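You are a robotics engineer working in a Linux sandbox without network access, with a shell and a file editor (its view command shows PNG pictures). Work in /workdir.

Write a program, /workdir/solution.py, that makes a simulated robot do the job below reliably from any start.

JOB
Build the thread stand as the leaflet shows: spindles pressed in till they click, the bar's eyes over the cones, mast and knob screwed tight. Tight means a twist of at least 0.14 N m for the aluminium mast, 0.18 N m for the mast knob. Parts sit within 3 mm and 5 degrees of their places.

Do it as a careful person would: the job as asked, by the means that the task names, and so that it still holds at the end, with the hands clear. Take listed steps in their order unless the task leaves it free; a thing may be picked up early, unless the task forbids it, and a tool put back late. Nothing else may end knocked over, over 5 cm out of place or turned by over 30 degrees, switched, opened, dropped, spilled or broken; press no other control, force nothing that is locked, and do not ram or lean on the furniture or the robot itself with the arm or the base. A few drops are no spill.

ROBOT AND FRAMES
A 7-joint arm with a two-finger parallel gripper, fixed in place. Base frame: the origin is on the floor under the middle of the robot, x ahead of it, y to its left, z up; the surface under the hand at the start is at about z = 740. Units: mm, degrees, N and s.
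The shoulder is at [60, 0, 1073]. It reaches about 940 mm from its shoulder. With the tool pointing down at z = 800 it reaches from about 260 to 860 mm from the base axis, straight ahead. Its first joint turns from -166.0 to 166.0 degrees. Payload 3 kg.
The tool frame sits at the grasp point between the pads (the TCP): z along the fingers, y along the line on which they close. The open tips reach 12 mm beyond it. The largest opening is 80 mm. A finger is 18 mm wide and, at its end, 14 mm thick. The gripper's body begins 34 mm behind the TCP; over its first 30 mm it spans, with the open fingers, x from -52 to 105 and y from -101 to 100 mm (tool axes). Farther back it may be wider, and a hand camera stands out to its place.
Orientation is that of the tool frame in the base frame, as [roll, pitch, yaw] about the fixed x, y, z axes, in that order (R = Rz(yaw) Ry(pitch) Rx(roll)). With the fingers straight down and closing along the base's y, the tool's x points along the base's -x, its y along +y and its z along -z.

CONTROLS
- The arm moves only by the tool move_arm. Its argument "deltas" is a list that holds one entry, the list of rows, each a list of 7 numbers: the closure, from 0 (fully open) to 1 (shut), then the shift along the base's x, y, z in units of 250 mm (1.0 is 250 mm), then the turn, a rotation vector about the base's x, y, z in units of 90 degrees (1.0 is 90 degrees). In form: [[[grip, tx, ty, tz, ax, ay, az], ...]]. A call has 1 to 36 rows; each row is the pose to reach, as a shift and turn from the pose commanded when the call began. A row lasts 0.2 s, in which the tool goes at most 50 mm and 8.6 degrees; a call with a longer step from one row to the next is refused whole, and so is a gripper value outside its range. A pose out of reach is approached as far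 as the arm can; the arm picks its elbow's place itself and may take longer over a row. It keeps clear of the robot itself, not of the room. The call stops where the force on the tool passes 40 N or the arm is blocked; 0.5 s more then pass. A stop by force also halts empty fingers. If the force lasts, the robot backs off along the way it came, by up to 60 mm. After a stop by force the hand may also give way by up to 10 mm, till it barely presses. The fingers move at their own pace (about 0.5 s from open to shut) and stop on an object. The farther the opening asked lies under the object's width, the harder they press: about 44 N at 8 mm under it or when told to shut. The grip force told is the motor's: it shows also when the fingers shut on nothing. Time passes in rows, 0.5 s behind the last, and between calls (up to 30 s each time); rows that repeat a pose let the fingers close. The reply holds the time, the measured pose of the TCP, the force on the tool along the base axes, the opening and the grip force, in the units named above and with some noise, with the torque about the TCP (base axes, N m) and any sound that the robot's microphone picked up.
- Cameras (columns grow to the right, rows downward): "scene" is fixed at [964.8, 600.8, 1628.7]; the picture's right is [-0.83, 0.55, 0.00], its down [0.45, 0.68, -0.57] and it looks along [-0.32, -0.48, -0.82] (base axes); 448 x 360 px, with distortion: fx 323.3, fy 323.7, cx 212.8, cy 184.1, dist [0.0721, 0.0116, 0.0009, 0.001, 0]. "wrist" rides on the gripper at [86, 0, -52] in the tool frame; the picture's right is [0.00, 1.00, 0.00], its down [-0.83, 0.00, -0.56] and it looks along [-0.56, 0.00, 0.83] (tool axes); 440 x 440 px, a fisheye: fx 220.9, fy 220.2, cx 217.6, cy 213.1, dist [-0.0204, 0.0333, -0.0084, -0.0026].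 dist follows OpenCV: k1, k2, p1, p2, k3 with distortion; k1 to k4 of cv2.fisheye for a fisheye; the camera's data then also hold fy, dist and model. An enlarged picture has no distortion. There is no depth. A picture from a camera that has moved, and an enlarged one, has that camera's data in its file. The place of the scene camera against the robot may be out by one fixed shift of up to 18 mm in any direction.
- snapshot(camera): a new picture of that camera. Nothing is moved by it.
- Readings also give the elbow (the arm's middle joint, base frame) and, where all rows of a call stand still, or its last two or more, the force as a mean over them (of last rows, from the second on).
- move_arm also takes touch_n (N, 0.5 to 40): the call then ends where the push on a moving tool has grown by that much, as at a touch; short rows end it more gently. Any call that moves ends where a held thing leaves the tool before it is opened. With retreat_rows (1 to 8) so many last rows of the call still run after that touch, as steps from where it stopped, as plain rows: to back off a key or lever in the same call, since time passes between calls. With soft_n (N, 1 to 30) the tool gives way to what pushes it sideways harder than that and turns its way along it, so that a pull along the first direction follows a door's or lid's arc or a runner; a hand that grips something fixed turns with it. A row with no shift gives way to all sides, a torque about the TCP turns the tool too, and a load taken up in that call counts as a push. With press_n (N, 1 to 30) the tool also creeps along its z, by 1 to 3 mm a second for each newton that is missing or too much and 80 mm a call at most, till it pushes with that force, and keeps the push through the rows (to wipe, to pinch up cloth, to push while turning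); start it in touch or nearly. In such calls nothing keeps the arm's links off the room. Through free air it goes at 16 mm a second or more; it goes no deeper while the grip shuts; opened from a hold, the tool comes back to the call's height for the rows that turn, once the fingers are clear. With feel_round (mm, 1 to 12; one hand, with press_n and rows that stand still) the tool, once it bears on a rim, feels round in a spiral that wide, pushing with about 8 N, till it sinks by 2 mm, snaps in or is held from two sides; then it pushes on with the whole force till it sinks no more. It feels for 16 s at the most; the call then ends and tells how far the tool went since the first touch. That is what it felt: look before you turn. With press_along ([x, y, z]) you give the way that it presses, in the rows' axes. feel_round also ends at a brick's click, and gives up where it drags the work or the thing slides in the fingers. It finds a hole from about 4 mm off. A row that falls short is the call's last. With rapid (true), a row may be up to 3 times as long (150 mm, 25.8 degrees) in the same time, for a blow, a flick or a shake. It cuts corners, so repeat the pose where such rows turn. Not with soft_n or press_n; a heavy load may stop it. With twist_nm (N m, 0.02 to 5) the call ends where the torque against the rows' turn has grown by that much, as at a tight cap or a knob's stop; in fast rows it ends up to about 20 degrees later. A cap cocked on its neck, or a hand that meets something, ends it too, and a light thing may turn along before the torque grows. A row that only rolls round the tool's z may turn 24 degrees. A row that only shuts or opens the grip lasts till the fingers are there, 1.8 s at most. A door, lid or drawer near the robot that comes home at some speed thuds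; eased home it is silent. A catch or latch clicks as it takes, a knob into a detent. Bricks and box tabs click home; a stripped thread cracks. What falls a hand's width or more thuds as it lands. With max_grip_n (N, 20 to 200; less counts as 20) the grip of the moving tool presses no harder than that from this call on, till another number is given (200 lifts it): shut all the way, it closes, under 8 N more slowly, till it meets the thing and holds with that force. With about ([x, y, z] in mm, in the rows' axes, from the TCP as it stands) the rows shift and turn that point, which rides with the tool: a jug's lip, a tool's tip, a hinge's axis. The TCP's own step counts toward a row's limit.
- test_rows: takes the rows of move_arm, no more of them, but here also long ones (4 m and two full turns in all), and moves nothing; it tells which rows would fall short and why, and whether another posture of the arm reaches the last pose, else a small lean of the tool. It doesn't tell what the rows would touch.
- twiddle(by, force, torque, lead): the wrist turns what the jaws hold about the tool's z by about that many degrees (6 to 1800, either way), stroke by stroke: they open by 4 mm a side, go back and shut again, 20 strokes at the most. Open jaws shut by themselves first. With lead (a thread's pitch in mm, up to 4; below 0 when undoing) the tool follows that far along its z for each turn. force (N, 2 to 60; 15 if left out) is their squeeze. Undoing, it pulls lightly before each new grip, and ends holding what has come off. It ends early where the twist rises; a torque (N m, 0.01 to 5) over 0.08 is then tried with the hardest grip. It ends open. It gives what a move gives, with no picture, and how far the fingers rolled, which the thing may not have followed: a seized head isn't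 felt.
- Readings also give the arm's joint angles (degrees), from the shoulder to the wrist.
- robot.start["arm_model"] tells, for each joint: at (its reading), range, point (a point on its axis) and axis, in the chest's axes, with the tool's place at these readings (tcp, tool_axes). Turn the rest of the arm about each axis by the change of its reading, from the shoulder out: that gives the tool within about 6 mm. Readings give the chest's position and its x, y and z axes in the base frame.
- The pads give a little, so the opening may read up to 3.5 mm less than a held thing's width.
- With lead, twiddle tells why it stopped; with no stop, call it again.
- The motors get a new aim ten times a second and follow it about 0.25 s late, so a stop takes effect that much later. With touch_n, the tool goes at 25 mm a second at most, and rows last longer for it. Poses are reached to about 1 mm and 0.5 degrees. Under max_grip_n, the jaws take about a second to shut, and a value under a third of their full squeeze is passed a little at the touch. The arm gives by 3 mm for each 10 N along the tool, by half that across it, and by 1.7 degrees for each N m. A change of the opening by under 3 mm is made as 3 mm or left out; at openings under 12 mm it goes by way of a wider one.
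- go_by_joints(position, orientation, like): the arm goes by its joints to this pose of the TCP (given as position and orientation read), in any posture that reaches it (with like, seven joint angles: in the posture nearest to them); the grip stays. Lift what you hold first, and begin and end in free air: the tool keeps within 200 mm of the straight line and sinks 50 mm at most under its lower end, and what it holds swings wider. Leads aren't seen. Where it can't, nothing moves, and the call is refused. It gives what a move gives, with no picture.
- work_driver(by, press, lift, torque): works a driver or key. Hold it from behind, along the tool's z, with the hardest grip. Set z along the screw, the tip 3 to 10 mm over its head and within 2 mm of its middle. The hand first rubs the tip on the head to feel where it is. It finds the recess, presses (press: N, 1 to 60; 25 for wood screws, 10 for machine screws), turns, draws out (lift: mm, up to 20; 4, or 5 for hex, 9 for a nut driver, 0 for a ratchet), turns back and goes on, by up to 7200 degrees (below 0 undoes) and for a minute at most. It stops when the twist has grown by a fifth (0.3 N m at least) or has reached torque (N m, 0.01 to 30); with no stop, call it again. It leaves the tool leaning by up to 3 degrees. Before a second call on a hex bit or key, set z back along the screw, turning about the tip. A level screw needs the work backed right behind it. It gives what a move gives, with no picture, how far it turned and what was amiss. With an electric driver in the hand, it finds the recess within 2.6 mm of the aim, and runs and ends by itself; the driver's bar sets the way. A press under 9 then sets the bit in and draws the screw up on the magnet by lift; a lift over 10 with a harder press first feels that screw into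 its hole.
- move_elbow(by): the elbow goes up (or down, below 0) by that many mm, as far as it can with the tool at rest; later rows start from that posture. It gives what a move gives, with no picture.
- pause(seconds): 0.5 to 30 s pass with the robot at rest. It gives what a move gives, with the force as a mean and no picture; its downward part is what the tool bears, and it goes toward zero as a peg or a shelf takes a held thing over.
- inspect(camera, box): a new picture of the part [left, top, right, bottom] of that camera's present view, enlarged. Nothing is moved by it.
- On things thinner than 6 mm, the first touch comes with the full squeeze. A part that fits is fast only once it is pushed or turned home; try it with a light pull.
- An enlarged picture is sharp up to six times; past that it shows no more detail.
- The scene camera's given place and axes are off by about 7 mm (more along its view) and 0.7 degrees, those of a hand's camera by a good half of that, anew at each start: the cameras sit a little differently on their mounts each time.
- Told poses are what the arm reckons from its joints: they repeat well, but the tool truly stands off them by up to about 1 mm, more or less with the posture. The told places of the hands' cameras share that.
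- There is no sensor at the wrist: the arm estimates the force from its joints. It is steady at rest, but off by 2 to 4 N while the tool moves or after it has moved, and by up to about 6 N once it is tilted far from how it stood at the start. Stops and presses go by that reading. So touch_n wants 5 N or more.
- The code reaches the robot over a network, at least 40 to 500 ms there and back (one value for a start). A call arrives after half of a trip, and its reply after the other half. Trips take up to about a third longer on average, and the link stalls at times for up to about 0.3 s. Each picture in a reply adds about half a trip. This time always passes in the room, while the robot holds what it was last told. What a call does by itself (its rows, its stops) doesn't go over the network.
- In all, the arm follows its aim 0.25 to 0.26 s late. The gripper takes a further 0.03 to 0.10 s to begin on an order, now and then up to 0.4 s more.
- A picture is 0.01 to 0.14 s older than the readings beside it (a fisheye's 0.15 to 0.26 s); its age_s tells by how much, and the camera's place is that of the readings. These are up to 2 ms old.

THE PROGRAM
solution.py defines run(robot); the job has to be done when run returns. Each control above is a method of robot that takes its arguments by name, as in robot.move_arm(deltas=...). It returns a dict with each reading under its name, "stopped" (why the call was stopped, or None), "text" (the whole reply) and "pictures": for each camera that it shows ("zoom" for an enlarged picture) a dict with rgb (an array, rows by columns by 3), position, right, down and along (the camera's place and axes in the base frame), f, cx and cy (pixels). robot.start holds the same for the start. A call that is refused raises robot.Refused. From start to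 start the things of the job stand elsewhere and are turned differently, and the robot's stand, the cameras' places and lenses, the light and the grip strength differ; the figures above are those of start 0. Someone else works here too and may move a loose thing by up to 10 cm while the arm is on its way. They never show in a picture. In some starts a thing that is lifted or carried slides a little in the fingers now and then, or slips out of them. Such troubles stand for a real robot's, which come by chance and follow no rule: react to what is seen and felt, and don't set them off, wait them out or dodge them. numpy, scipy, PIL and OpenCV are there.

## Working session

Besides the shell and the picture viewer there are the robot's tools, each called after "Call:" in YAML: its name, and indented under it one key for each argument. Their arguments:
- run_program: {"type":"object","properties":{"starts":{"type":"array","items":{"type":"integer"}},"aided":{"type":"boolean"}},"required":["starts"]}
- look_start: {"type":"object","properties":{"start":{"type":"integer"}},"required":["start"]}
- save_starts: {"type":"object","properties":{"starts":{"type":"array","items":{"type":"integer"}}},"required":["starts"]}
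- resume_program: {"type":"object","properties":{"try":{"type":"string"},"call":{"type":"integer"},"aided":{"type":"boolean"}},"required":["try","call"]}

Start 0 reads:
clock: 0.0
position: [328.6, 356.9, 1123.7]
orientation: [180.0, 0.0, 180.0]
force: [0.0, 0.0, 0.0]
wrist_torque: [0.0, 0.0, 0.0]
gripper_width: 79.9
finger_force: 0.0
joint angles: [52.1, -19.6, 0.8, 131.6, 0.3, 67.9, 52.8]
elbow: [42.1, -21.8, 1398.1]
chest position: [-0.1, -0.1, 1072.9]
chest axes: [[1.0, 0.0, 0.0], [0.0, 1.0, 0.0], [0.0, 0.0, 1.0]]
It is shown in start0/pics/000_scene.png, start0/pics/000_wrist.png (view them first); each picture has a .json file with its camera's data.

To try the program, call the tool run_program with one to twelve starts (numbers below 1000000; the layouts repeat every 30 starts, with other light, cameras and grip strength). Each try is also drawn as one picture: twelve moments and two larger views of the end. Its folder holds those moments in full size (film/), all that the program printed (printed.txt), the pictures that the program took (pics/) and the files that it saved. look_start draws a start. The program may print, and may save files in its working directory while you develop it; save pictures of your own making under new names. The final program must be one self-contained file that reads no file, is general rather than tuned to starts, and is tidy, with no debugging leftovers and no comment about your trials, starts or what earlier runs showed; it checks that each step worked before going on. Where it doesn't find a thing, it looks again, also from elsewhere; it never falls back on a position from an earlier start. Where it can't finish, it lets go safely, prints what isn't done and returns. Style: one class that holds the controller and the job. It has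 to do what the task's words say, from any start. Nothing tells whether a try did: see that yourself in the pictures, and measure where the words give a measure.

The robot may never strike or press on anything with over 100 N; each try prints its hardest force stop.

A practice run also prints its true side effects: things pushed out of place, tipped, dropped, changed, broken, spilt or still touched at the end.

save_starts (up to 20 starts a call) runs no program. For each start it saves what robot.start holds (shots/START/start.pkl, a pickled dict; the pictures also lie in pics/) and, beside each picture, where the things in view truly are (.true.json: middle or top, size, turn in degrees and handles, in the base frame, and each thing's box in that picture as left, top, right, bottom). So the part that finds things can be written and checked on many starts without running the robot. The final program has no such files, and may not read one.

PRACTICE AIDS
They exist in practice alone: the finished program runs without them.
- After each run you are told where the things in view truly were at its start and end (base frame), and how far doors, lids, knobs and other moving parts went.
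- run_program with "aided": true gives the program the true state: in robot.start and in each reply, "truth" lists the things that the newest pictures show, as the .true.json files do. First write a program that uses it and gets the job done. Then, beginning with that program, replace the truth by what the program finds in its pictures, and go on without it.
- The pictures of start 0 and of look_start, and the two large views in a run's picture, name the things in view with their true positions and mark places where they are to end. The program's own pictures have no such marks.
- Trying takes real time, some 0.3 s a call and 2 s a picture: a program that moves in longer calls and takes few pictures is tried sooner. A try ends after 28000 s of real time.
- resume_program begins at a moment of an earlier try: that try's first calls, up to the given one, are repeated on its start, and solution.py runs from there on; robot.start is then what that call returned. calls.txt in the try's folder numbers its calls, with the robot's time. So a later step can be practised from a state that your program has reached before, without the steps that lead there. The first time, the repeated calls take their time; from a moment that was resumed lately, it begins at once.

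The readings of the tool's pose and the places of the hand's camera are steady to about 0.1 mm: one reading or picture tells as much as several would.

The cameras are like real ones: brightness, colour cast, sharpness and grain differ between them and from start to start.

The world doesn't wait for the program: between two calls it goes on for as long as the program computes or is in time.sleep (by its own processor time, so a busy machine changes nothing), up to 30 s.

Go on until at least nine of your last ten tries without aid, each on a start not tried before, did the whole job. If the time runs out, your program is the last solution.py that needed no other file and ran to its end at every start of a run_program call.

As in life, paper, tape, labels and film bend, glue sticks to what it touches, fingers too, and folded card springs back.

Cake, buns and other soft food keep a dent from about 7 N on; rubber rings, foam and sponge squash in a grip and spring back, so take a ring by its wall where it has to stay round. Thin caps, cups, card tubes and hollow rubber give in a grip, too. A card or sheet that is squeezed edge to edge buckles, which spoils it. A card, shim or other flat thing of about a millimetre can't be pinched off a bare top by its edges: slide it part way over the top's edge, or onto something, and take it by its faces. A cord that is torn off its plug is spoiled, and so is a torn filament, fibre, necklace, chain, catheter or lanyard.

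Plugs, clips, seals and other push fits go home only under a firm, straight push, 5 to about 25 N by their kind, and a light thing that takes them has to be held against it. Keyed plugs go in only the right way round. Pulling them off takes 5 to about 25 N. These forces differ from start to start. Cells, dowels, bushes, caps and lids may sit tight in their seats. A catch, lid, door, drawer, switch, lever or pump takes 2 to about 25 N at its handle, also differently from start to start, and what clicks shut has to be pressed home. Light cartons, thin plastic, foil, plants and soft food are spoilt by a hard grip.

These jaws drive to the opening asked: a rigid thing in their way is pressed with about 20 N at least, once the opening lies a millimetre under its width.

```bash
cd /workdir; ls -laR . | head -50; cat start0/pics/*.json; nproc; free -g; python3 -c "import cv2, scipy, numpy; print(cv2.__version__, scipy.__version__, numpy.__version__)"
```

```text
.:
total 16
drwxr-xr-x  4 agent agent 4096 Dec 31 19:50 .
drwxr-xr-x 22 root  root  4096 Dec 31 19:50 ..
drwxr-xr-x  2 agent agent 4096 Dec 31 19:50 pics
drwxr-xr-x  3 agent agent 4096 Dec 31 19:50 start0

./pics:
total 8
drwxr-xr-x 2 agent agent 4096 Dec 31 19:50 .
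drwxr-xr-x 4 agent agent 4096 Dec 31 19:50 ..

./start0:
total 12
drwxr-xr-x 3 agent agent 4096 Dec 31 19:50 .
drwxr-xr-x 4 agent agent 4096 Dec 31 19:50 ..
drwxr-xr-x 2 agent agent 4096 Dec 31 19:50 pics

./start0/pics:
total 568
drwxr-xr-x 2 agent agent   4096 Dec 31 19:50 .
drwxr-xr-x 3 agent agent   4096 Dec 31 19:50 ..
-rw-r--r-- 1 agent agent    268 Jan  1  1970 000_scene.json
-rw-r--r-- 1 agent agent 269331 Jan  1  1970 000_scene.png
-rw-r--r-- 1 agent agent    272 Jan  1  1970 000_wrist.json
-rw-r--r-- 1 agent agent 292934 Jan  1  1970 000_wrist.png
{"position": [964.8, 600.8, 1628.7], "right": [-0.8341, 0.5516, 0.0], "down": [0.4524, 0.684, -0.5723], "along": [-0.3157, -0.4774, -0.82], "f": 323.3, "cx": 212.8, "cy": 184.1, "fy": 323.7, "dist": [0.0721, 0.0116, 0.0009, 0.001, 0], "model": "radial", "age_s": 0.12}{"position": [242.2, 356.7, 1175.1], "right": [0.0001, 1.0, -0.0005], "down": [0.8265, 0.0002, 0.5629], "along": [0.5629, -0.0005, -0.8265], "f": 220.9, "cx": 217.6, "cy": 213.1, "fy": 220.2, "dist": [-0.0204, 0.0333, -0.0084, -0.0026], "model": "fisheye", "age_s": 0.167}2
               total        used        free      shared  buff/cache   available
Mem:               3           0           3           0           0           3
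Swap:              0           0           0
4.12.0 1.16.1 2.3.5
```

View /workdir/start0/pics/000_scene.png

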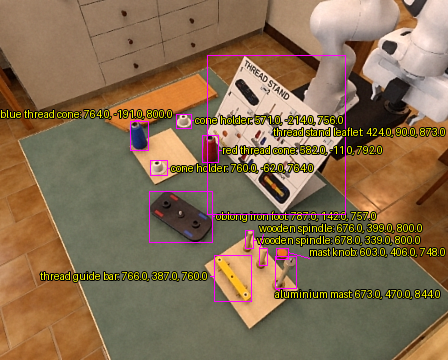

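View /workdir/start0/pics/000_wrist.png

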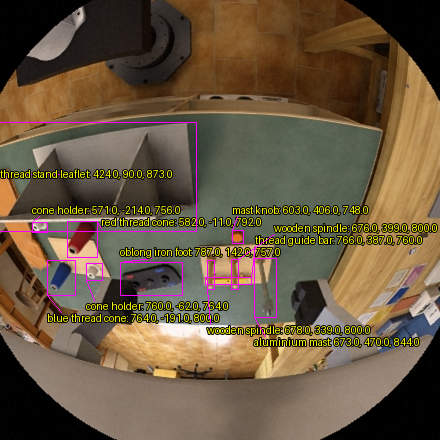

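```bash
cd /workdir; cat > solution.py <<'EOF'
import numpy as np, pickle
from PIL import Image
def run(robot):
    s=robot.start
    print({k:v for k,v in s.items() if k!='pictures'})
    print([m for m in dir(robot)])
    for i,box in enumerate([[205,50,350,220],[225,50,300,125],[270,70,345,145],[215,100,290,175],[265,115,340,190],[245,150,320,225],[145,180,220,250],[205,220,310,325],[120,105,225,185]]):
        r=robot.inspect(camera='scene',box=box)
        p=r['pictures']['zoom']
        print(r['text'],{k:v for k,v in p.items() if k!='rgb'},p['rgb'].shape)
        Image.fromarray(p['rgb']).save(f'z{i}.png')
EOF
```

```text
(no output)
```

Call:
run_program:
  starts: [0]
  aided: true

```text
start 0: the program ran to its end; ended at 5 s after 9 calls; force stops 0; side effects: none; picture: runs/001_start0/film.png
truly, at the start (base frame, mm): oblong iron foot middle [787.0, 142.0, 757.0], turned 111.0 degrees; cone holder middle [571.0, -214.0, 756.0], turned -118.0 degrees; red thread cone middle [582.0, -11.0, 792.0], turned 85.0 degrees; cone holder middle [760.0, -62.0, 764.0], turned 90.0 degrees; blue thread cone middle [764.0, -191.0, 800.0], turned 62.0 degrees; thread guide bar middle [766.0, 387.0, 760.0], turned 92.0 degrees; wooden spindle middle [678.0, 339.0, 800.0], turned 92.0 degrees; wooden spindle middle [676.0, 399.0, 800.0], turned 92.0 degrees; aluminium mast middle [673.0, 470.0, 844.0], turned 92.0 degrees; mast knob middle [603.0, 406.0, 748.0], turned 163.0 degrees; thread stand leaflet middle [424.0, 90.0, 873.0], turned 92.0 degrees
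truly, at the end (base frame, mm): oblong iron foot middle [787.0, 142.0, 757.0], turned 111.0 degrees; cone holder middle [571.0, -214.0, 756.0], turned -118.0 degrees; red thread cone middle [582.0, -11.0, 792.0], turned 85.0 degrees; cone holder middle [760.0, -62.0, 764.0], turned 90.0 degrees; blue thread cone middle [764.0, -191.0, 800.0], turned 62.0 degrees; thread guide bar middle [766.0, 387.0, 760.0], turned 92.0 degrees; wooden spindle middle [678.0, 339.0, 800.0], turned 92.0 degrees; wooden spindle middle [676.0, 399.0, 800.0], turned 92.0 degrees; aluminium mast middle [673.0, 470.0, 844.0], turned 92.0 degrees; mast knob middle [603.0, 406.0, 748.0], turned 163.0 degrees; thread stand leaflet middle [424.0, 90.0, 873.0], turned 92.0 degrees
0.4524,  0.684 , -0.5723]), 'along': array([-0.3157, -0.4774, -0.82  ]), 'f': 688.4, 'cx': 88.3, 'cy': 282.0, 'age_s': 0.08} (358, 448, 3)
4.86 times; it has an f, cx and cy of its own {'position': array([ 964.8,  600.8, 1628.7]), 'right': array([-0.8341,  0.5516,  0.    ]), 'down': array([ 0.4524,  0.684 , -0.5723]), 'along': array([-0.3157, -0.4774, -0.82  ]), 'f': 1570.0, 'cx': -15.2, 'cy': 642.8, 'age_s': 0.123} (358, 448, 3)
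4.83 times; it has an f, cx and cy of its own {'position': array([ 964.8,  600.8, 1628.7]), 'right': array([-0.8341,  0.5516,  0.    ]), 'down': array([ 0.4524,  0.684 , -0.5723]), 'along': array([-0.3157, -0.4774, -0.82  ]), 'f': 1563.1, 'cx': -228.0, 'cy': 544.9, 'age_s': 0.109} (358, 448, 3)
4.80 times; it has an f, cx and cy of its own {'position': array([ 964.8,  600.8, 1628.7]), 'right': array([-0.8341,  0.5516,  0.    ]), 'down': array([ 0.4524,  0.684 , -0.5723]), 'along': array([-0.3157, -0.4774, -0.82  ]), 'f': 1553.0, 'cx': 34.2, 'cy': 401.8, 'age_s': 0.086} (358, 448, 3)
4.80 times; it has an f, cx and cy of its own {'position': array([ 964.8,  600.8, 1628.7]), 'right': array([-0.8341,  0.5516,  0.    ]), 'down': array([ 0.4524,  0.684 , -0.5723]), 'along': array([-0.3157, -0.4774, -0.82  ]), 'f': 1553.0, 'cx': -202.5, 'cy': 329.9, 'age_s': 0.072} (358, 448, 3)
4.79 times; it has an f, cx and cy of its own {'position': array([ 964.8,  600.8, 1628.7]), 'right': array([-0.8341,  0.5516,  0.    ]), 'down': array([ 0.4524,  0.684 , -0.5723]), 'along': array([-0.3157, -0.4774, -0.82  ]), 'f': 1549.6, 'cx': -107.7, 'cy': 162.8, 'age_s': 0.125} (358, 448, 3)
5.14 times; it has an f, cx and cy of its own {'position': array([ 964.8,  600.8, 1628.7]), 'right': array([-0.8341,  0.5516,  0.    ]), 'down': array([ 0.4524,  0.684 , -0.5723]), 'along': array([-0.3157, -0.4774, -0.82  ]), 'f': 1663.0, 'cx': 379.3, 'cy': 21.1, 'age_s': 0.105} (358, 448, 3)
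3.47 times; it has an f, cx and cy of its own {'position': array([ 964.8,  600.8, 1628.7]), 'right': array([-0.8341,  0.5516,  0.    ]), 'down': array([ 0.4524,  0.684 , -0.5723]), 'along': array([-0.3157, -0.4774, -0.82  ]), 'f': 1123.0, 'cx': 70.0, 'cy': -123.5, 'age_s': 0.074} (358, 448, 3)
4.28 times; it has an f, cx and cy of its own {'position': array([ 964.8,  600.8, 1628.7]), 'right': array([-0.8341,  0.5516,  0.    ]), 'down': array([ 0.4524,  0.684 , -0.5723]), 'along': array([-0.3157, -0.4774, -0.82  ]), 'f': 1385.3, 'cx': 395.6, 'cy': 345.9, 'age_s': 0.101} (358, 448, 3)
```

Call:
save_starts:
  starts: [0,1,2,3,4,5,6,7,8,9,10,11,12,13,14,15,16,17,18,19]

```text
shots/0: start.pkl, pics/000_scene.true.json, pics/000_wrist.true.json
shots/1: start.pkl, pics/000_scene.true.json, pics/000_wrist.true.json
shots/2: start.pkl, pics/000_scene.true.json, pics/000_wrist.true.json
shots/3: start.pkl, pics/000_scene.true.json, pics/000_wrist.true.json
shots/4: start.pkl, pics/000_scene.true.json, pics/000_wrist.true.json
shots/5: start.pkl, pics/000_scene.true.json, pics/000_wrist.true.json
shots/6: start.pkl, pics/000_scene.true.json, pics/000_wrist.true.json
shots/7: start.pkl, pics/000_scene.true.json, pics/000_wrist.true.json
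shots/8: start.pkl, pics/000_scene.true.json, pics/000_wrist.true.json
shots/9: start.pkl, pics/000_scene.true.json, pics/000_wrist.true.json
shots/10: start.pkl, pics/000_scene.true.json, pics/000_wrist.true.json
shots/11: start.pkl, pics/000_scene.true.json, pics/000_wrist.true.json
shots/12: start.pkl, pics/000_scene.true.json, pics/000_wrist.true.json
shots/13: start.pkl, pics/000_scene.true.json, pics/000_wrist.true.json
shots/14: start.pkl, pics/000_scene.true.json, pics/000_wrist.true.json
shots/15: start.pkl, pics/000_scene.true.json, pics/000_wrist.true.json
shots/16: start.pkl, pics/000_scene.true.json, pics/000_wrist.true.json
shots/17: start.pkl, pics/000_scene.true.json, pics/000_wrist.true.json
shots/18: start.pkl, pics/000_scene.true.json, pics/000_wrist.true.json
shots/19: start.pkl, pics/000_scene.true.json, pics/000_wrist.true.json
```

```bash
cd /workdir; ls -R runs/001_start0; head -c 9000 runs/001_start0/printed.txt; cat shots/0/pics/000_scene.true.json
```

```text
runs/001_start0:
calls.txt
film
film.png
pics
printed.txt
solution.py
z0.png
z1.png
z2.png
z3.png
z4.png
z5.png
z6.png
z7.png
z8.png

runs/001_start0/film:
00_0s.png
01_0s.png
02_0s.png
03_0s.png
04_0s.png
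05_0s.png
06_5s.png
07_5s.png
08_5s.png
09_5s.png
10_5s.png
11_5s.png

runs/001_start0/pics:
000_scene.json
000_scene.png
000_wrist.json
000_wrist.png
001_zoom.json
001_zoom.png
002_zoom.json
002_zoom.png
003_zoom.json
003_zoom.png
004_zoom.json
004_zoom.png
005_zoom.json
005_zoom.png
006_zoom.json
006_zoom.png
007_zoom.json
007_zoom.png
008_zoom.json
008_zoom.png
009_zoom.json
009_zoom.png
{'stopped': None, 'text': 'clock: 0.0\nposition: [328.6, 356.9, 1123.7]\norientation: [180.0, 0.0, 180.0]\nforce: [0.0, 0.0, 0.0]\nwrist_torque: [0.0, 0.0, 0.0]\ngripper_width: 79.9\nfinger_force: 0.0\njoint angles: [52.1, -19.6, 0.8, 131.6, 0.3, 67.9, 52.8]\nelbow: [42.1, -21.8, 1398.1]\nchest position: [-0.1, -0.1, 1072.9]\nchest axes: [[1.0, 0.0, 0.0], [0.0, 1.0, 0.0], [0.0, 0.0, 1.0]]', 'clock': 0.0, 'position': [328.6, 356.9, 1123.7], 'orientation': [180.0, 0.0, 180.0], 'force': [0.0, 0.0, 0.0], 'wrist_torque': [0.0, 0.0, 0.0], 'gripper_width': 79.9, 'finger_force': 0.0, 'joint angles': [52.1, -19.6, 0.8, 131.6, 0.3, 67.9, 52.8], 'elbow': [42.1, -21.8, 1398.1], 'chest position': [-0.1, -0.1, 1072.9], 'chest axes': [[1.0, 0.0, 0.0], [0.0, 1.0, 0.0], [0.0, 0.0, 1.0]], 'truth': [{'name': 'oblong iron foot', 'centre': [787.0, 142.0, 757.0], 'size': [200.0, 95.0, 35.0], 'yaw': 111.0, 'tilt': 0, 'foot_top_z': [740.0, 775.0]}, {'name': 'cone holder', 'centre': [571.0, -214.0, 756.0], 'size': [56.0, 56.0, 32.0], 'yaw': -118.0, 'tilt': 0, 'foot_top_z': [740.0, 772.0]}, {'name': 'red thread cone', 'centre': [582.0, -11.0, 792.0], 'size': [54.0, 54.0, 105.0], 'yaw': 85.0, 'tilt': 0, 'foot_top_z': [740.0, 845.0]}, {'name': 'cone holder', 'centre': [760.0, -62.0, 764.0], 'size': [56.0, 56.0, 32.0], 'yaw': 90.0, 'tilt': 0, 'foot_top_z': [748.0, 780.0]}, {'name': 'blue thread cone', 'centre': [764.0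, -191.0, 800.0], 'size': [54.0, 54.0, 105.0], 'yaw': 62.0, 'tilt': 0, 'foot_top_z': [748.0, 853.0]}, {'name': 'thread guide bar', 'centre': [766.0, 387.0, 760.0], 'size': [140.0, 20.0, 8.0], 'yaw': 92.0, 'tilt': 0, 'foot_top_z': [756.0, 764.0]}, {'name': 'wooden spindle', 'centre': [678.0, 339.0, 800.0], 'size': [12.0, 12.0, 105.0], 'yaw': 92.0, 'tilt': 0, 'foot_top_z': [748.0, 853.0]}, {'name': 'wooden spindle', 'centre': [676.0, 399.0, 800.0], 'size': [12.0, 12.0, 105.0], 'yaw': 92.0, 'tilt': 0, 'foot_top_z': [748.0, 853.0]}, {'name': 'aluminium mast', 'centre': [673.0, 470.0, 844.0], 'size': [24.0, 24.0, 192.0], 'yaw': 92.0, 'tilt': 0, 'foot_top_z': [748.0, 940.0]}, {'name': 'mast knob', 'centre': [603.0, 406.0, 748.0], 'size': [30.0, 30.0, 16.0], 'yaw': 163.0, 'tilt': 0, 'foot_top_z': [740.0, 756.0]}, {'name': 'thread stand leaflet', 'centre': [424.0, 90.0, 873.0], 'size': [420.0, 193.0, 265.0], 'yaw': 92.0, 'tilt': 0, 'foot_top_z': [740.0, 1005.0]}], 'arm_model': {'at': [52.11, -19.58, 0.82, 131.64, 0.31, 67.93, 52.78], 'range': [[-164.0, 164.0], [-99.0, 99.0], [-164.0, 164.0], [6.0, 174.0], [-164.0, 164.0], [-33.0, 179.0], [-209.0, 119.0]], 'point': [[60.0, 0.0, 0.0], [60.0, 0.0, 0.0], [-5.1, -83.6, 297.7], [41.7, -21.5, 325.4], [275.5, 286.8, 257.6], [275.5, 286.8, 257.6], [328.7, 356.9, 150.6]], 'axis': [[0.0, 0.0, 1.0], [-0.7892, 0.6142, 0.0], [-0.2059, -0.2645, 0.9422], [-0.7974, 0.6034, -0.0048], [0.5607, 0.7379, -0.3756], [-0.7962, 0.605, 0.0002], [0.0, 0.0003, -1.0]], 'slides': [False, False, False, False, False, False, False], 'tcp': [328.7, 356.9, 50.6], 'tool_axes': [[-1.0, 0.0002, 0.0], [0.0002, 1.0, 0.0003], [0.0, 0.0003, -1.0]]}}
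['Refused', '__class__', '__copy__', '__deepcopy__', '__delattr__', '__dict__', '__dir__', '__doc__', '__eq__', '__firstlineno__', '__format__', '__ge__', '__getattr__', '__getattribute__', '__getstate__', '__gt__', '__hash__', '__init__', '__init_subclass__', '__le__', '__lt__', '__module__', '__ne__', '__new__', '__reduce__', '__reduce_ex__', '__repr__', '__setattr__', '__sizeof__', '__static_attributes__', '__str__', '__subclasshook__', '__weakref__', '_answer', '_n', 'start']
2.13 times; it has an f, cx and cy of its own {'position': array([ 964.8,  600.8, 1628.7]), 'right': array([-0.8341,  0.5516,  0.    ]), 'down': array([ 0.4524,  0.684 , -0.5723]), 'along': array([-0.3157, -0.4774, -0.82  ]), 'f': 688.4, 'cx': 88.3, 'cy': 282.0, 'age_s': 0.08} (358, 448, 3)
4.86 times; it has an f, cx and cy of its own {'position': array([ 964.8,  600.8, 1628.7]), 'right': array([-0.8341,  0.5516,  0.    ]), 'down': array([ 0.4524,  0.684 , -0.5723]), 'along': array([-0.3157, -0.4774, -0.82  ]), 'f': 1570.0, 'cx': -15.2, 'cy': 642.8, 'age_s': 0.123} (358, 448, 3)
4.83 times; it has an f, cx and cy of its own {'position': array([ 964.8,  600.8, 1628.7]), 'right': array([-0.8341,  0.5516,  0.    ]), 'down': array([ 0.4524,  0.684 , -0.5723]), 'along': array([-0.3157, -0.4774, -0.82  ]), 'f': 1563.1, 'cx': -228.0, 'cy': 544.9, 'age_s': 0.109} (358, 448, 3)
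4.80 times; it has an f, cx and cy of its own {'position': array([ 964.8,  600.8, 1628.7]), 'right': array([-0.8341,  0.5516,  0.    ]), 'down': array([ 0.4524,  0.684 , -0.5723]), 'along': array([-0.3157, -0.4774, -0.82  ]), 'f': 1553.0, 'cx': 34.2, 'cy': 401.8, 'age_s': 0.086} (358, 448, 3)
4.80 times; it has an f, cx and cy of its own {'position': array([ 964.8,  600.8, 1628.7]), 'right': array([-0.8341,  0.5516,  0.    ]), 'down': array([ 0.4524,  0.684 , -0.5723]), 'along': array([-0.3157, -0.4774, -0.82  ]), 'f': 1553.0, 'cx': -202.5, 'cy': 329.9, 'age_s': 0.072} (358, 448, 3)
4.79 times; it has an f, cx and cy of its own {'position': array([ 964.8,  600.8, 1628.7]), 'right': array([-0.8341,  0.5516,  0.    ]), 'down': array([ 0.4524,  0.684 , -0.5723]), 'along': array([-0.3157, -0.4774, -0.82  ]), 'f': 1549.6, 'cx': -107.7, 'cy': 162.8, 'age_s': 0.125} (358, 448, 3)
5.14 times; it has an f, cx and cy of its own {'position': array([ 964.8,  600.8, 1628.7]), 'right': array([-0.8341,  0.5516,  0.    ]), 'down': array([ 0.4524,  0.684 , -0.5723]), 'along': array([-0.3157, -0.4774, -0.82  ]), 'f': 1663.0, 'cx': 379.3, 'cy': 21.1, 'age_s': 0.105} (358, 448, 3)
3.47 times; it has an f, cx and cy of its own {'position': array([ 964.8,  600.8, 1628.7]), 'right': array([-0.8341,  0.5516,  0.    ]), 'down': array([ 0.4524,  0.684 , -0.5723]), 'along': array([-0.3157, -0.4774, -0.82  ]), 'f': 1123.0, 'cx': 70.0, 'cy': -123.5, 'age_s': 0.074} (358, 448, 3)
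4.28 times; it has an f, cx and cy of its own {'position': array([ 964.8,  600.8, 1628.7]), 'right': array([-0.8341,  0.5516,  0.    ]), 'down': array([ 0.4524,  0.684 , -0.5723]), 'along': array([-0.3157, -0.4774, -0.82  ]), 'f': 1385.3, 'cx': 395.6, 'cy': 345.9, 'age_s': 0.101} (358, 448, 3)
{"time_s": 0.0, "things": [{"name": "oblong iron foot", "centre": [787.0, 142.0, 757.0], "size": [200.0, 95.0, 35.0], "yaw": 111.0, "tilt": 0, "foot_top_z": [740.0, 775.0], "box": [149, 191, 212, 242]}, {"name": "cone holder", "centre": [571.0, -214.0, 756.0], "size": [56.0, 56.0, 32.0], "yaw": -118.0, "tilt": 0, "foot_top_z": [740.0, 772.0], "box": [176, 114, 191, 128]}, {"name": "red thread cone", "centre": [582.0, -11.0, 792.0], "size": [54.0, 54.0, 105.0], "yaw": 85.0, "tilt": 0, "foot_top_z": [740.0, 845.0], "box": [202, 135, 218, 162]}, {"name": "cone holder", "centre": [760.0, -62.0, 764.0], "size": [56.0, 56.0, 32.0], "yaw": 90.0, "tilt": 0, "foot_top_z": [748.0, 780.0], "box": [150, 160, 167, 175]}, {"name": "blue thread cone", "centre": [764.0, -191.0, 800.0], "size": [54.0, 54.0, 105.0], "yaw": 62.0, "tilt": 0, "foot_top_z": [748.0, 853.0], "box": [130, 121, 148, 150]}, {"name": "thread guide bar", "centre": [766.0, 387.0, 760.0], "size": [140.0, 20.0, 8.0], "yaw": 92.0, "tilt": 0, "foot_top_z": [756.0, 764.0], "box": [214, 255, 251, 301]}, {"name": "wooden spindle", "centre": [678.0, 339.0, 800.0], "size": [12.0, 12.0, 105.0], "yaw": 92.0, "tilt": 0, "foot_top_z": [748.0, 853.0], "box": [245, 230, 253, 248]}, {"name": "wooden spindle", "centre": [676.0, 399.0, 800.0], "size": [12.0, 12.0, 105.0], "yaw": 92.0, "tilt": 0, "foot_top_z": [748.0, 853.0], "box": [259, 248, 267, 265]}, {"name": "aluminium mast", "centre": [673.0, 470.0, 844.0], "size": [24.0, 24.0, 192.0], "yaw":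 92.0, "tilt": 0, "foot_top_z": [748.0, 940.0], "box": [275, 256, 296, 288]}, {"name": "mast knob", "centre": [603.0, 406.0, 748.0], "size": [30.0, 30.0, 16.0], "yaw": 163.0, "tilt": 0, "foot_top_z": [740.0, 756.0], "box": [276, 248, 288, 259]}, {"name": "thread stand leaflet", "centre": [424.0, 90.0, 873.0], "size": [420.0, 193.0, 265.0], "yaw": 92.0, "tilt": 0, "foot_top_z": [740.0, 1005.0], "box": [207, 55, 345, 214]}]}
```

```bash
cd /workdir; cat > mont.py <<'EOF'
import sys
from PIL import Image
def mont(files,out,cols=2,scale=1):
    ims=[Image.open(f).convert('RGB') for f in files]
    w=max(i.width for i in ims);h=max(i.height for i in ims)
    w=int(w*scale);h=int(h*scale)
    rows=(len(ims)+cols-1)//cols
    M=Image.new('RGB',(w*cols,h*rows))
    for k,i in enumerate(ims):
        M.paste(i.resize((int(i.width*scale),int(i.height*scale)),Image.LANCZOS),((k%cols)*w,(k//cols)*h))
    M.save(out)
if __name__=='__main__':
    mont(sys.argv[4:],sys.argv[1],int(sys.argv[2]),float(sys.argv[3]))
EOF
mkdir -p tmp; python3 mont.py tmp/a.png 1 2.5 runs/001_start0/z0.png; python3 mont.py tmp/b.png 2 1.7 runs/001_start0/z[1-4].png;  python3 mont.py tmp/c.png 2 1.7 runs/001_start0/z[5-8].png
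```

```text
(no output)
```

View /workdir/tmp/a.png

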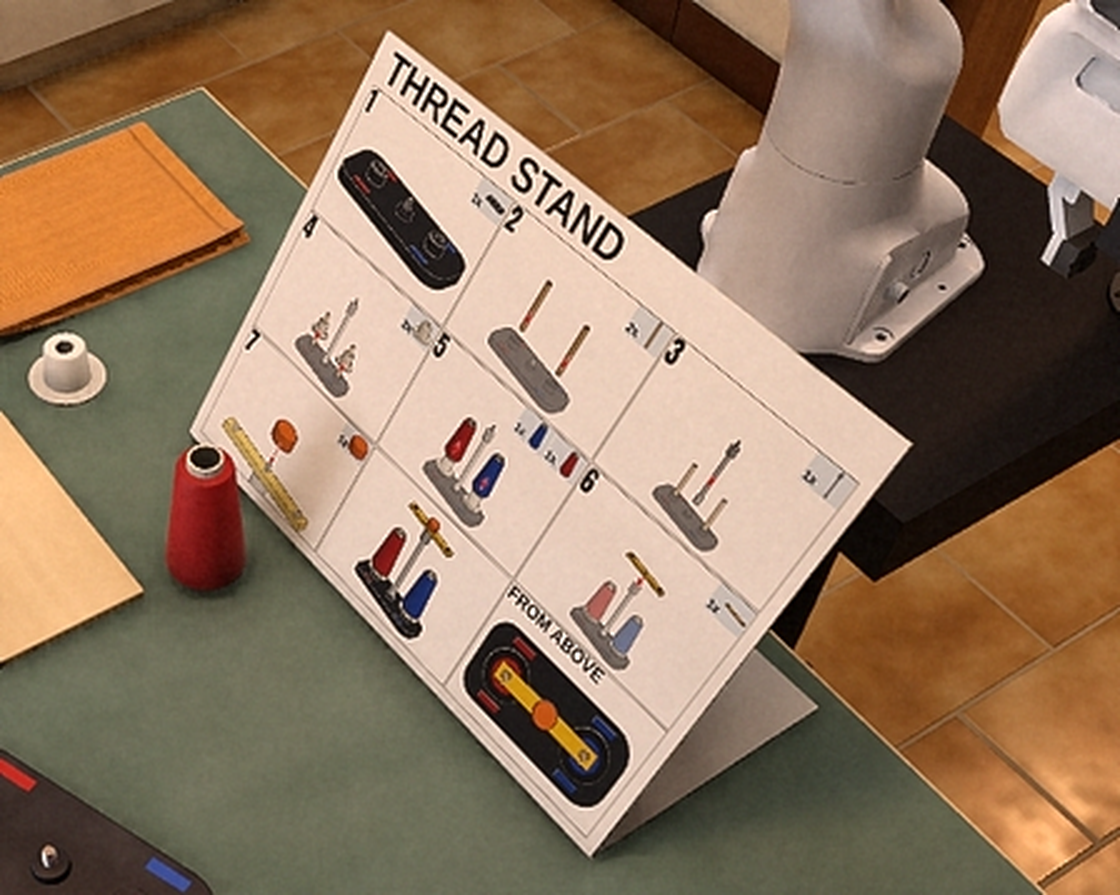

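View /workdir/tmp/b.png

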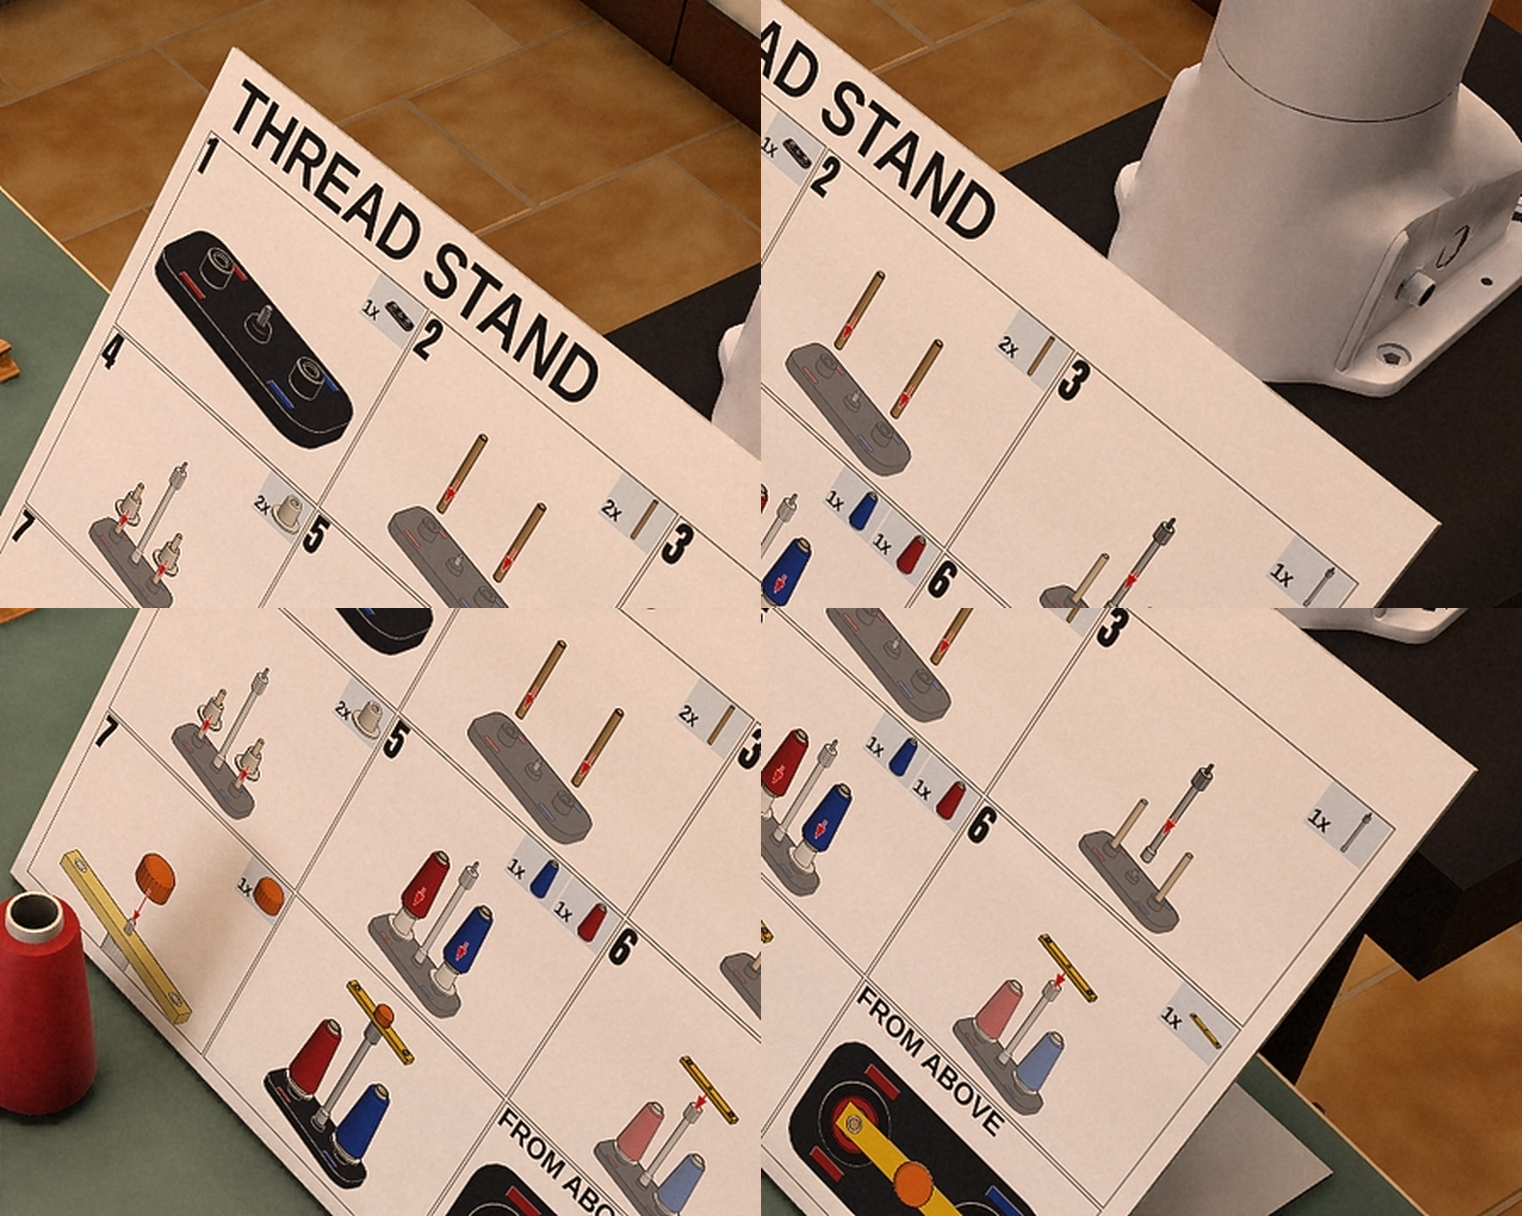

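View /workdir/tmp/c.png

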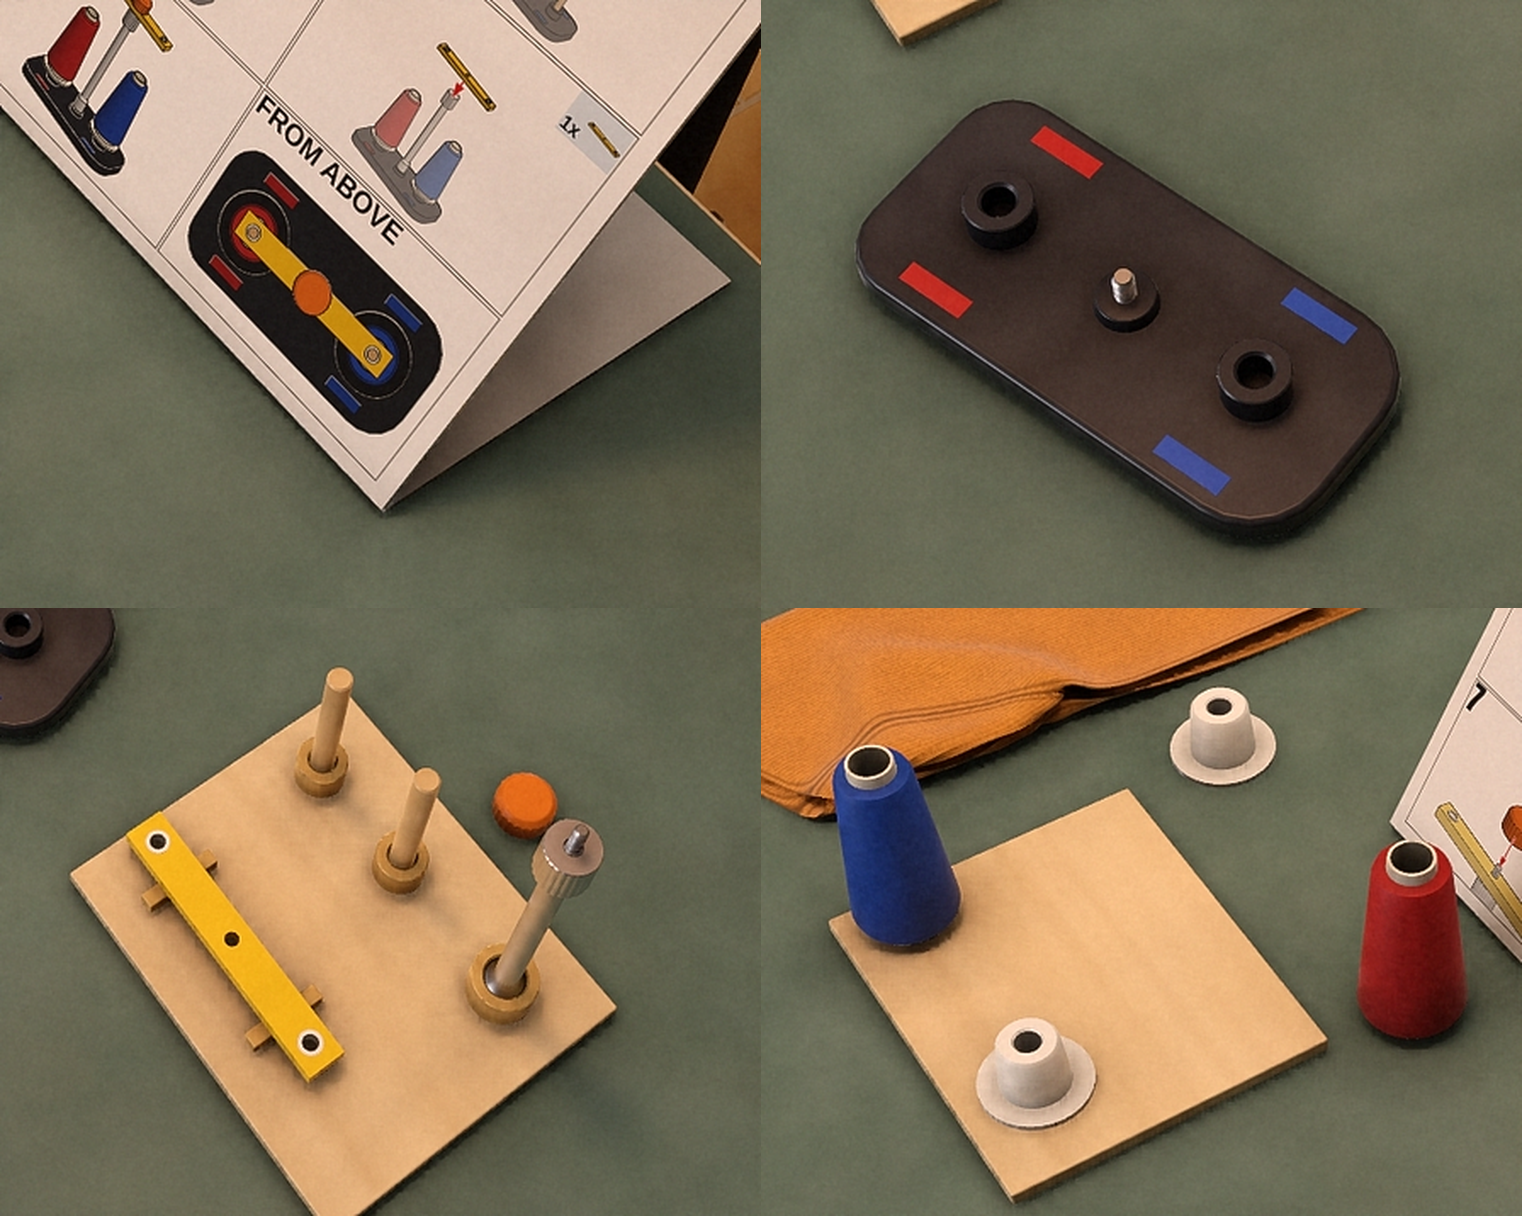

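```bash
cd /workdir; python3 - <<'EOF'
import pickle,json,numpy as np
from PIL import Image
import os
os.makedirs('tmp/s',exist_ok=True)
for s in range(20):
    d=pickle.load(open(f'shots/{s}/start.pkl','rb'))
    Image.fromarray(d['pictures']['scene']['rgb']).save(f'tmp/s/{s:02d}_scene.png')
    Image.fromarray(d['pictures']['wrist']['rgb']).save(f'tmp/s/{s:02d}_wrist.png')
    p=d['pictures']['scene']
    print(s,d['position'],d['orientation'],d['joint angles'],d['chest position'],p['position'],p['along'],p['f'],p['rgb'].shape, d['pictures']['wrist']['f'],d['pictures']['wrist']['rgb'].shape,d['pictures']['wrist']['position'])
    T={}
    for c in ['scene','wrist']:
        for t in json.load(open(f'shots/{s}/pics/000_{c}.true.json'))['things']:
            T[(t['name'],tuple(t['centre']))]=t
    for t in T.values(): print('    ',t['name'],t['centre'],t['size'],t['yaw'],t['foot_top_z'])
EOF
python3 mont.py tmp/a.png 4 1 tmp/s/0*_scene.png tmp/s/1[01]_scene.png;  python3 mont.py tmp/b.png 4 1 tmp/s/1[2-9]_scene.png
```

```text
0 [328.6, 356.9, 1123.7] [180.0, 0.0, 180.0] [52.1, -19.6, 0.8, 131.6, 0.3, 67.9, 52.8] [-0.1, -0.1, 1072.9] [ 964.8  600.8 1628.7] [-0.3157 -0.4774 -0.82  ] 323.3 (360, 448, 3) 220.9 (440, 440, 3) [ 242.2  356.7 1175.1]
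     oblong iron foot [787.0, 142.0, 757.0] [200.0, 95.0, 35.0] 111.0 [740.0, 775.0]
     cone holder [571.0, -214.0, 756.0] [56.0, 56.0, 32.0] -118.0 [740.0, 772.0]
     red thread cone [582.0, -11.0, 792.0] [54.0, 54.0, 105.0] 85.0 [740.0, 845.0]
     cone holder [760.0, -62.0, 764.0] [56.0, 56.0, 32.0] 90.0 [748.0, 780.0]
     blue thread cone [764.0, -191.0, 800.0] [54.0, 54.0, 105.0] 62.0 [748.0, 853.0]
     thread guide bar [766.0, 387.0, 760.0] [140.0, 20.0, 8.0] 92.0 [756.0, 764.0]
     wooden spindle [678.0, 339.0, 800.0] [12.0, 12.0, 105.0] 92.0 [748.0, 853.0]
     wooden spindle [676.0, 399.0, 800.0] [12.0, 12.0, 105.0] 92.0 [748.0, 853.0]
     aluminium mast [673.0, 470.0, 844.0] [24.0, 24.0, 192.0] 92.0 [748.0, 940.0]
     mast knob [603.0, 406.0, 748.0] [30.0, 30.0, 16.0] 163.0 [740.0, 756.0]
     thread stand leaflet [424.0, 90.0, 873.0] [420.0, 193.0, 265.0] 92.0 [740.0, 1005.0]
1 [152.9, 444.9, 1047.0] [180.0, 0.0, 180.0] [78.0, -14.3, 0.2, 138.2, 0.0, 56.1, 78.1] [-0.1, 0.1, 1072.9] [ 696.   732.5 1747.7] [-0.1611 -0.2879 -0.944 ] 401.2 (360, 448, 3) 220.9 (440, 440, 3) [  66.8  444.8 1098.5]
     oblong iron foot [600.0, 522.0, 757.0] [200.0, 95.0, 35.0] -22.0 [740.0, 775.0]
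     cone holder [784.0, 178.0, 762.0] [56.0, 56.0, 32.0] -57.0 [740.0, 784.0]
     red thread cone [631.0, 105.0, 762.0] [54.0, 54.0, 105.0] 110.0 [724.0, 800.0]
     cone holder [702.0, 312.0, 764.0] [56.0, 56.0, 32.0] 166.0 [748.0, 780.0]
     blue thread cone [584.0, 241.0, 792.0] [54.0, 54.0, 105.0] -93.0 [740.0, 845.0]
     thread guide bar [429.0, 646.0, 760.0] [140.0, 20.0, 8.0] 130.0 [756.0, 764.0]
     wooden spindle [388.0, 554.0, 800.0] [12.0, 12.0, 105.0] 130.0 [748.0, 853.0]
     wooden spindle [350.0, 600.0, 800.0] [12.0, 12.0, 105.0] 130.0 [748.0, 853.0]
     aluminium mast [304.0, 656.0, 844.0] [24.0, 24.0, 192.0] 130.0 [748.0, 940.0]
     mast knob [285.0, 528.0, 748.0] [30.0, 30.0, 16.0] -150.0 [740.0, 756.0]
     thread stand leaflet [310.0, 283.0, 873.0] [420.0, 193.0, 265.0] 137.0 [740.0, 1005.0]
     mast board [378.0, 637.0, 754.0] [200.0, 170.0, 28.0] 130.0 [740.0, 768.0]
2 [555.1, 10.7, 1043.7] [180.0, 0.0, -179.9] [0.5, -7.1, 0.7, 131.0, 0.1, 56.1, 1.1] [0.1, -0.2, 1073.0] [1907.7  416.2 1789.3] [-0.8228 -0.0073 -0.5682] 493.4 (360, 448, 3) 220.9 (440, 440, 3) [ 468.8   10.4 1095.1]
     oblong iron foot [548.0, 490.0, 757.0] [200.0, 95.0, 35.0] -134.0 [740.0, 775.0]
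     cone holder [836.0, 286.0, 764.0] [56.0, 56.0, 32.0] 136.0 [748.0, 780.0]
     red thread cone [784.0, 184.0, 800.0] [54.0, 54.0, 105.0] 9.0 [748.0, 853.0]
     cone holder [767.0, 352.0, 764.0] [56.0, 56.0, 32.0] 136.0 [748.0, 780.0]
     blue thread cone [717.0, 258.0, 800.0] [54.0, 54.0, 105.0] 101.0 [748.0, 853.0]
     thread guide bar [410.0, 713.0, 760.0] [140.0, 20.0, 8.0] 138.0 [756.0, 764.0]
     wooden spindle [384.0, 616.0, 800.0] [12.0, 12.0, 105.0] 138.0 [748.0, 853.0]
     wooden spindle [339.0, 656.0, 800.0] [12.0, 12.0, 105.0] 138.0 [748.0, 853.0]
     aluminium mast [285.0, 704.0, 844.0] [24.0, 24.0, 192.0] 138.0 [748.0, 940.0]
     mast knob [425.0, 554.0, 748.0] [30.0, 30.0, 16.0] 154.0 [740.0, 756.0]
     thread stand leaflet [408.0, 269.0, 873.0] [420.0, 193.0, 265.0] 137.0 [740.0, 1005.0]Traceback (most recent call last):
  File "<stdin>", line 15, in <module>
KeyError: 'size'
Traceback (most recent call last):
  File "/workdir/mont.py", line 13, in <module>
    mont(sys.argv[4:],sys.argv[1],int(sys.argv[2]),float(sys.argv[3]))
    ~~~~^^^^^^^^^^^^^^^^^^^^^^^^^^^^^^^^^^^^^^^^^^^^^^^^^^^^^^^^^^^^^^
  File "/workdir/mont.py", line 4, in mont
    ims=[Image.open(f).convert('RGB') for f in files]
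         ~~~~~~~~~~^^^
FileNotFoundError: [Errno 2] No such file or directory: 'tmp/s/1[01]_scene.png'
Traceback (most recent call last):
  File "/workdir/mont.py", line 13, in <module>
    mont(sys.argv[4:],sys.argv[1],int(sys.argv[2]),float(sys.argv[3]))
    ~~~~^^^^^^^^^^^^^^^^^^^^^^^^^^^^^^^^^^^^^^^^^^^^^^^^^^^^^^^^^^^^^^
  File "/workdir/mont.py", line 4, in mont
    ims=[Image.open(f).convert('RGB') for f in files]
         ~~~~~~~~~~^^^
FileNotFoundError: [Errno 2] No such file or directory: 'tmp/s/1[2-9]_scene.png'
```

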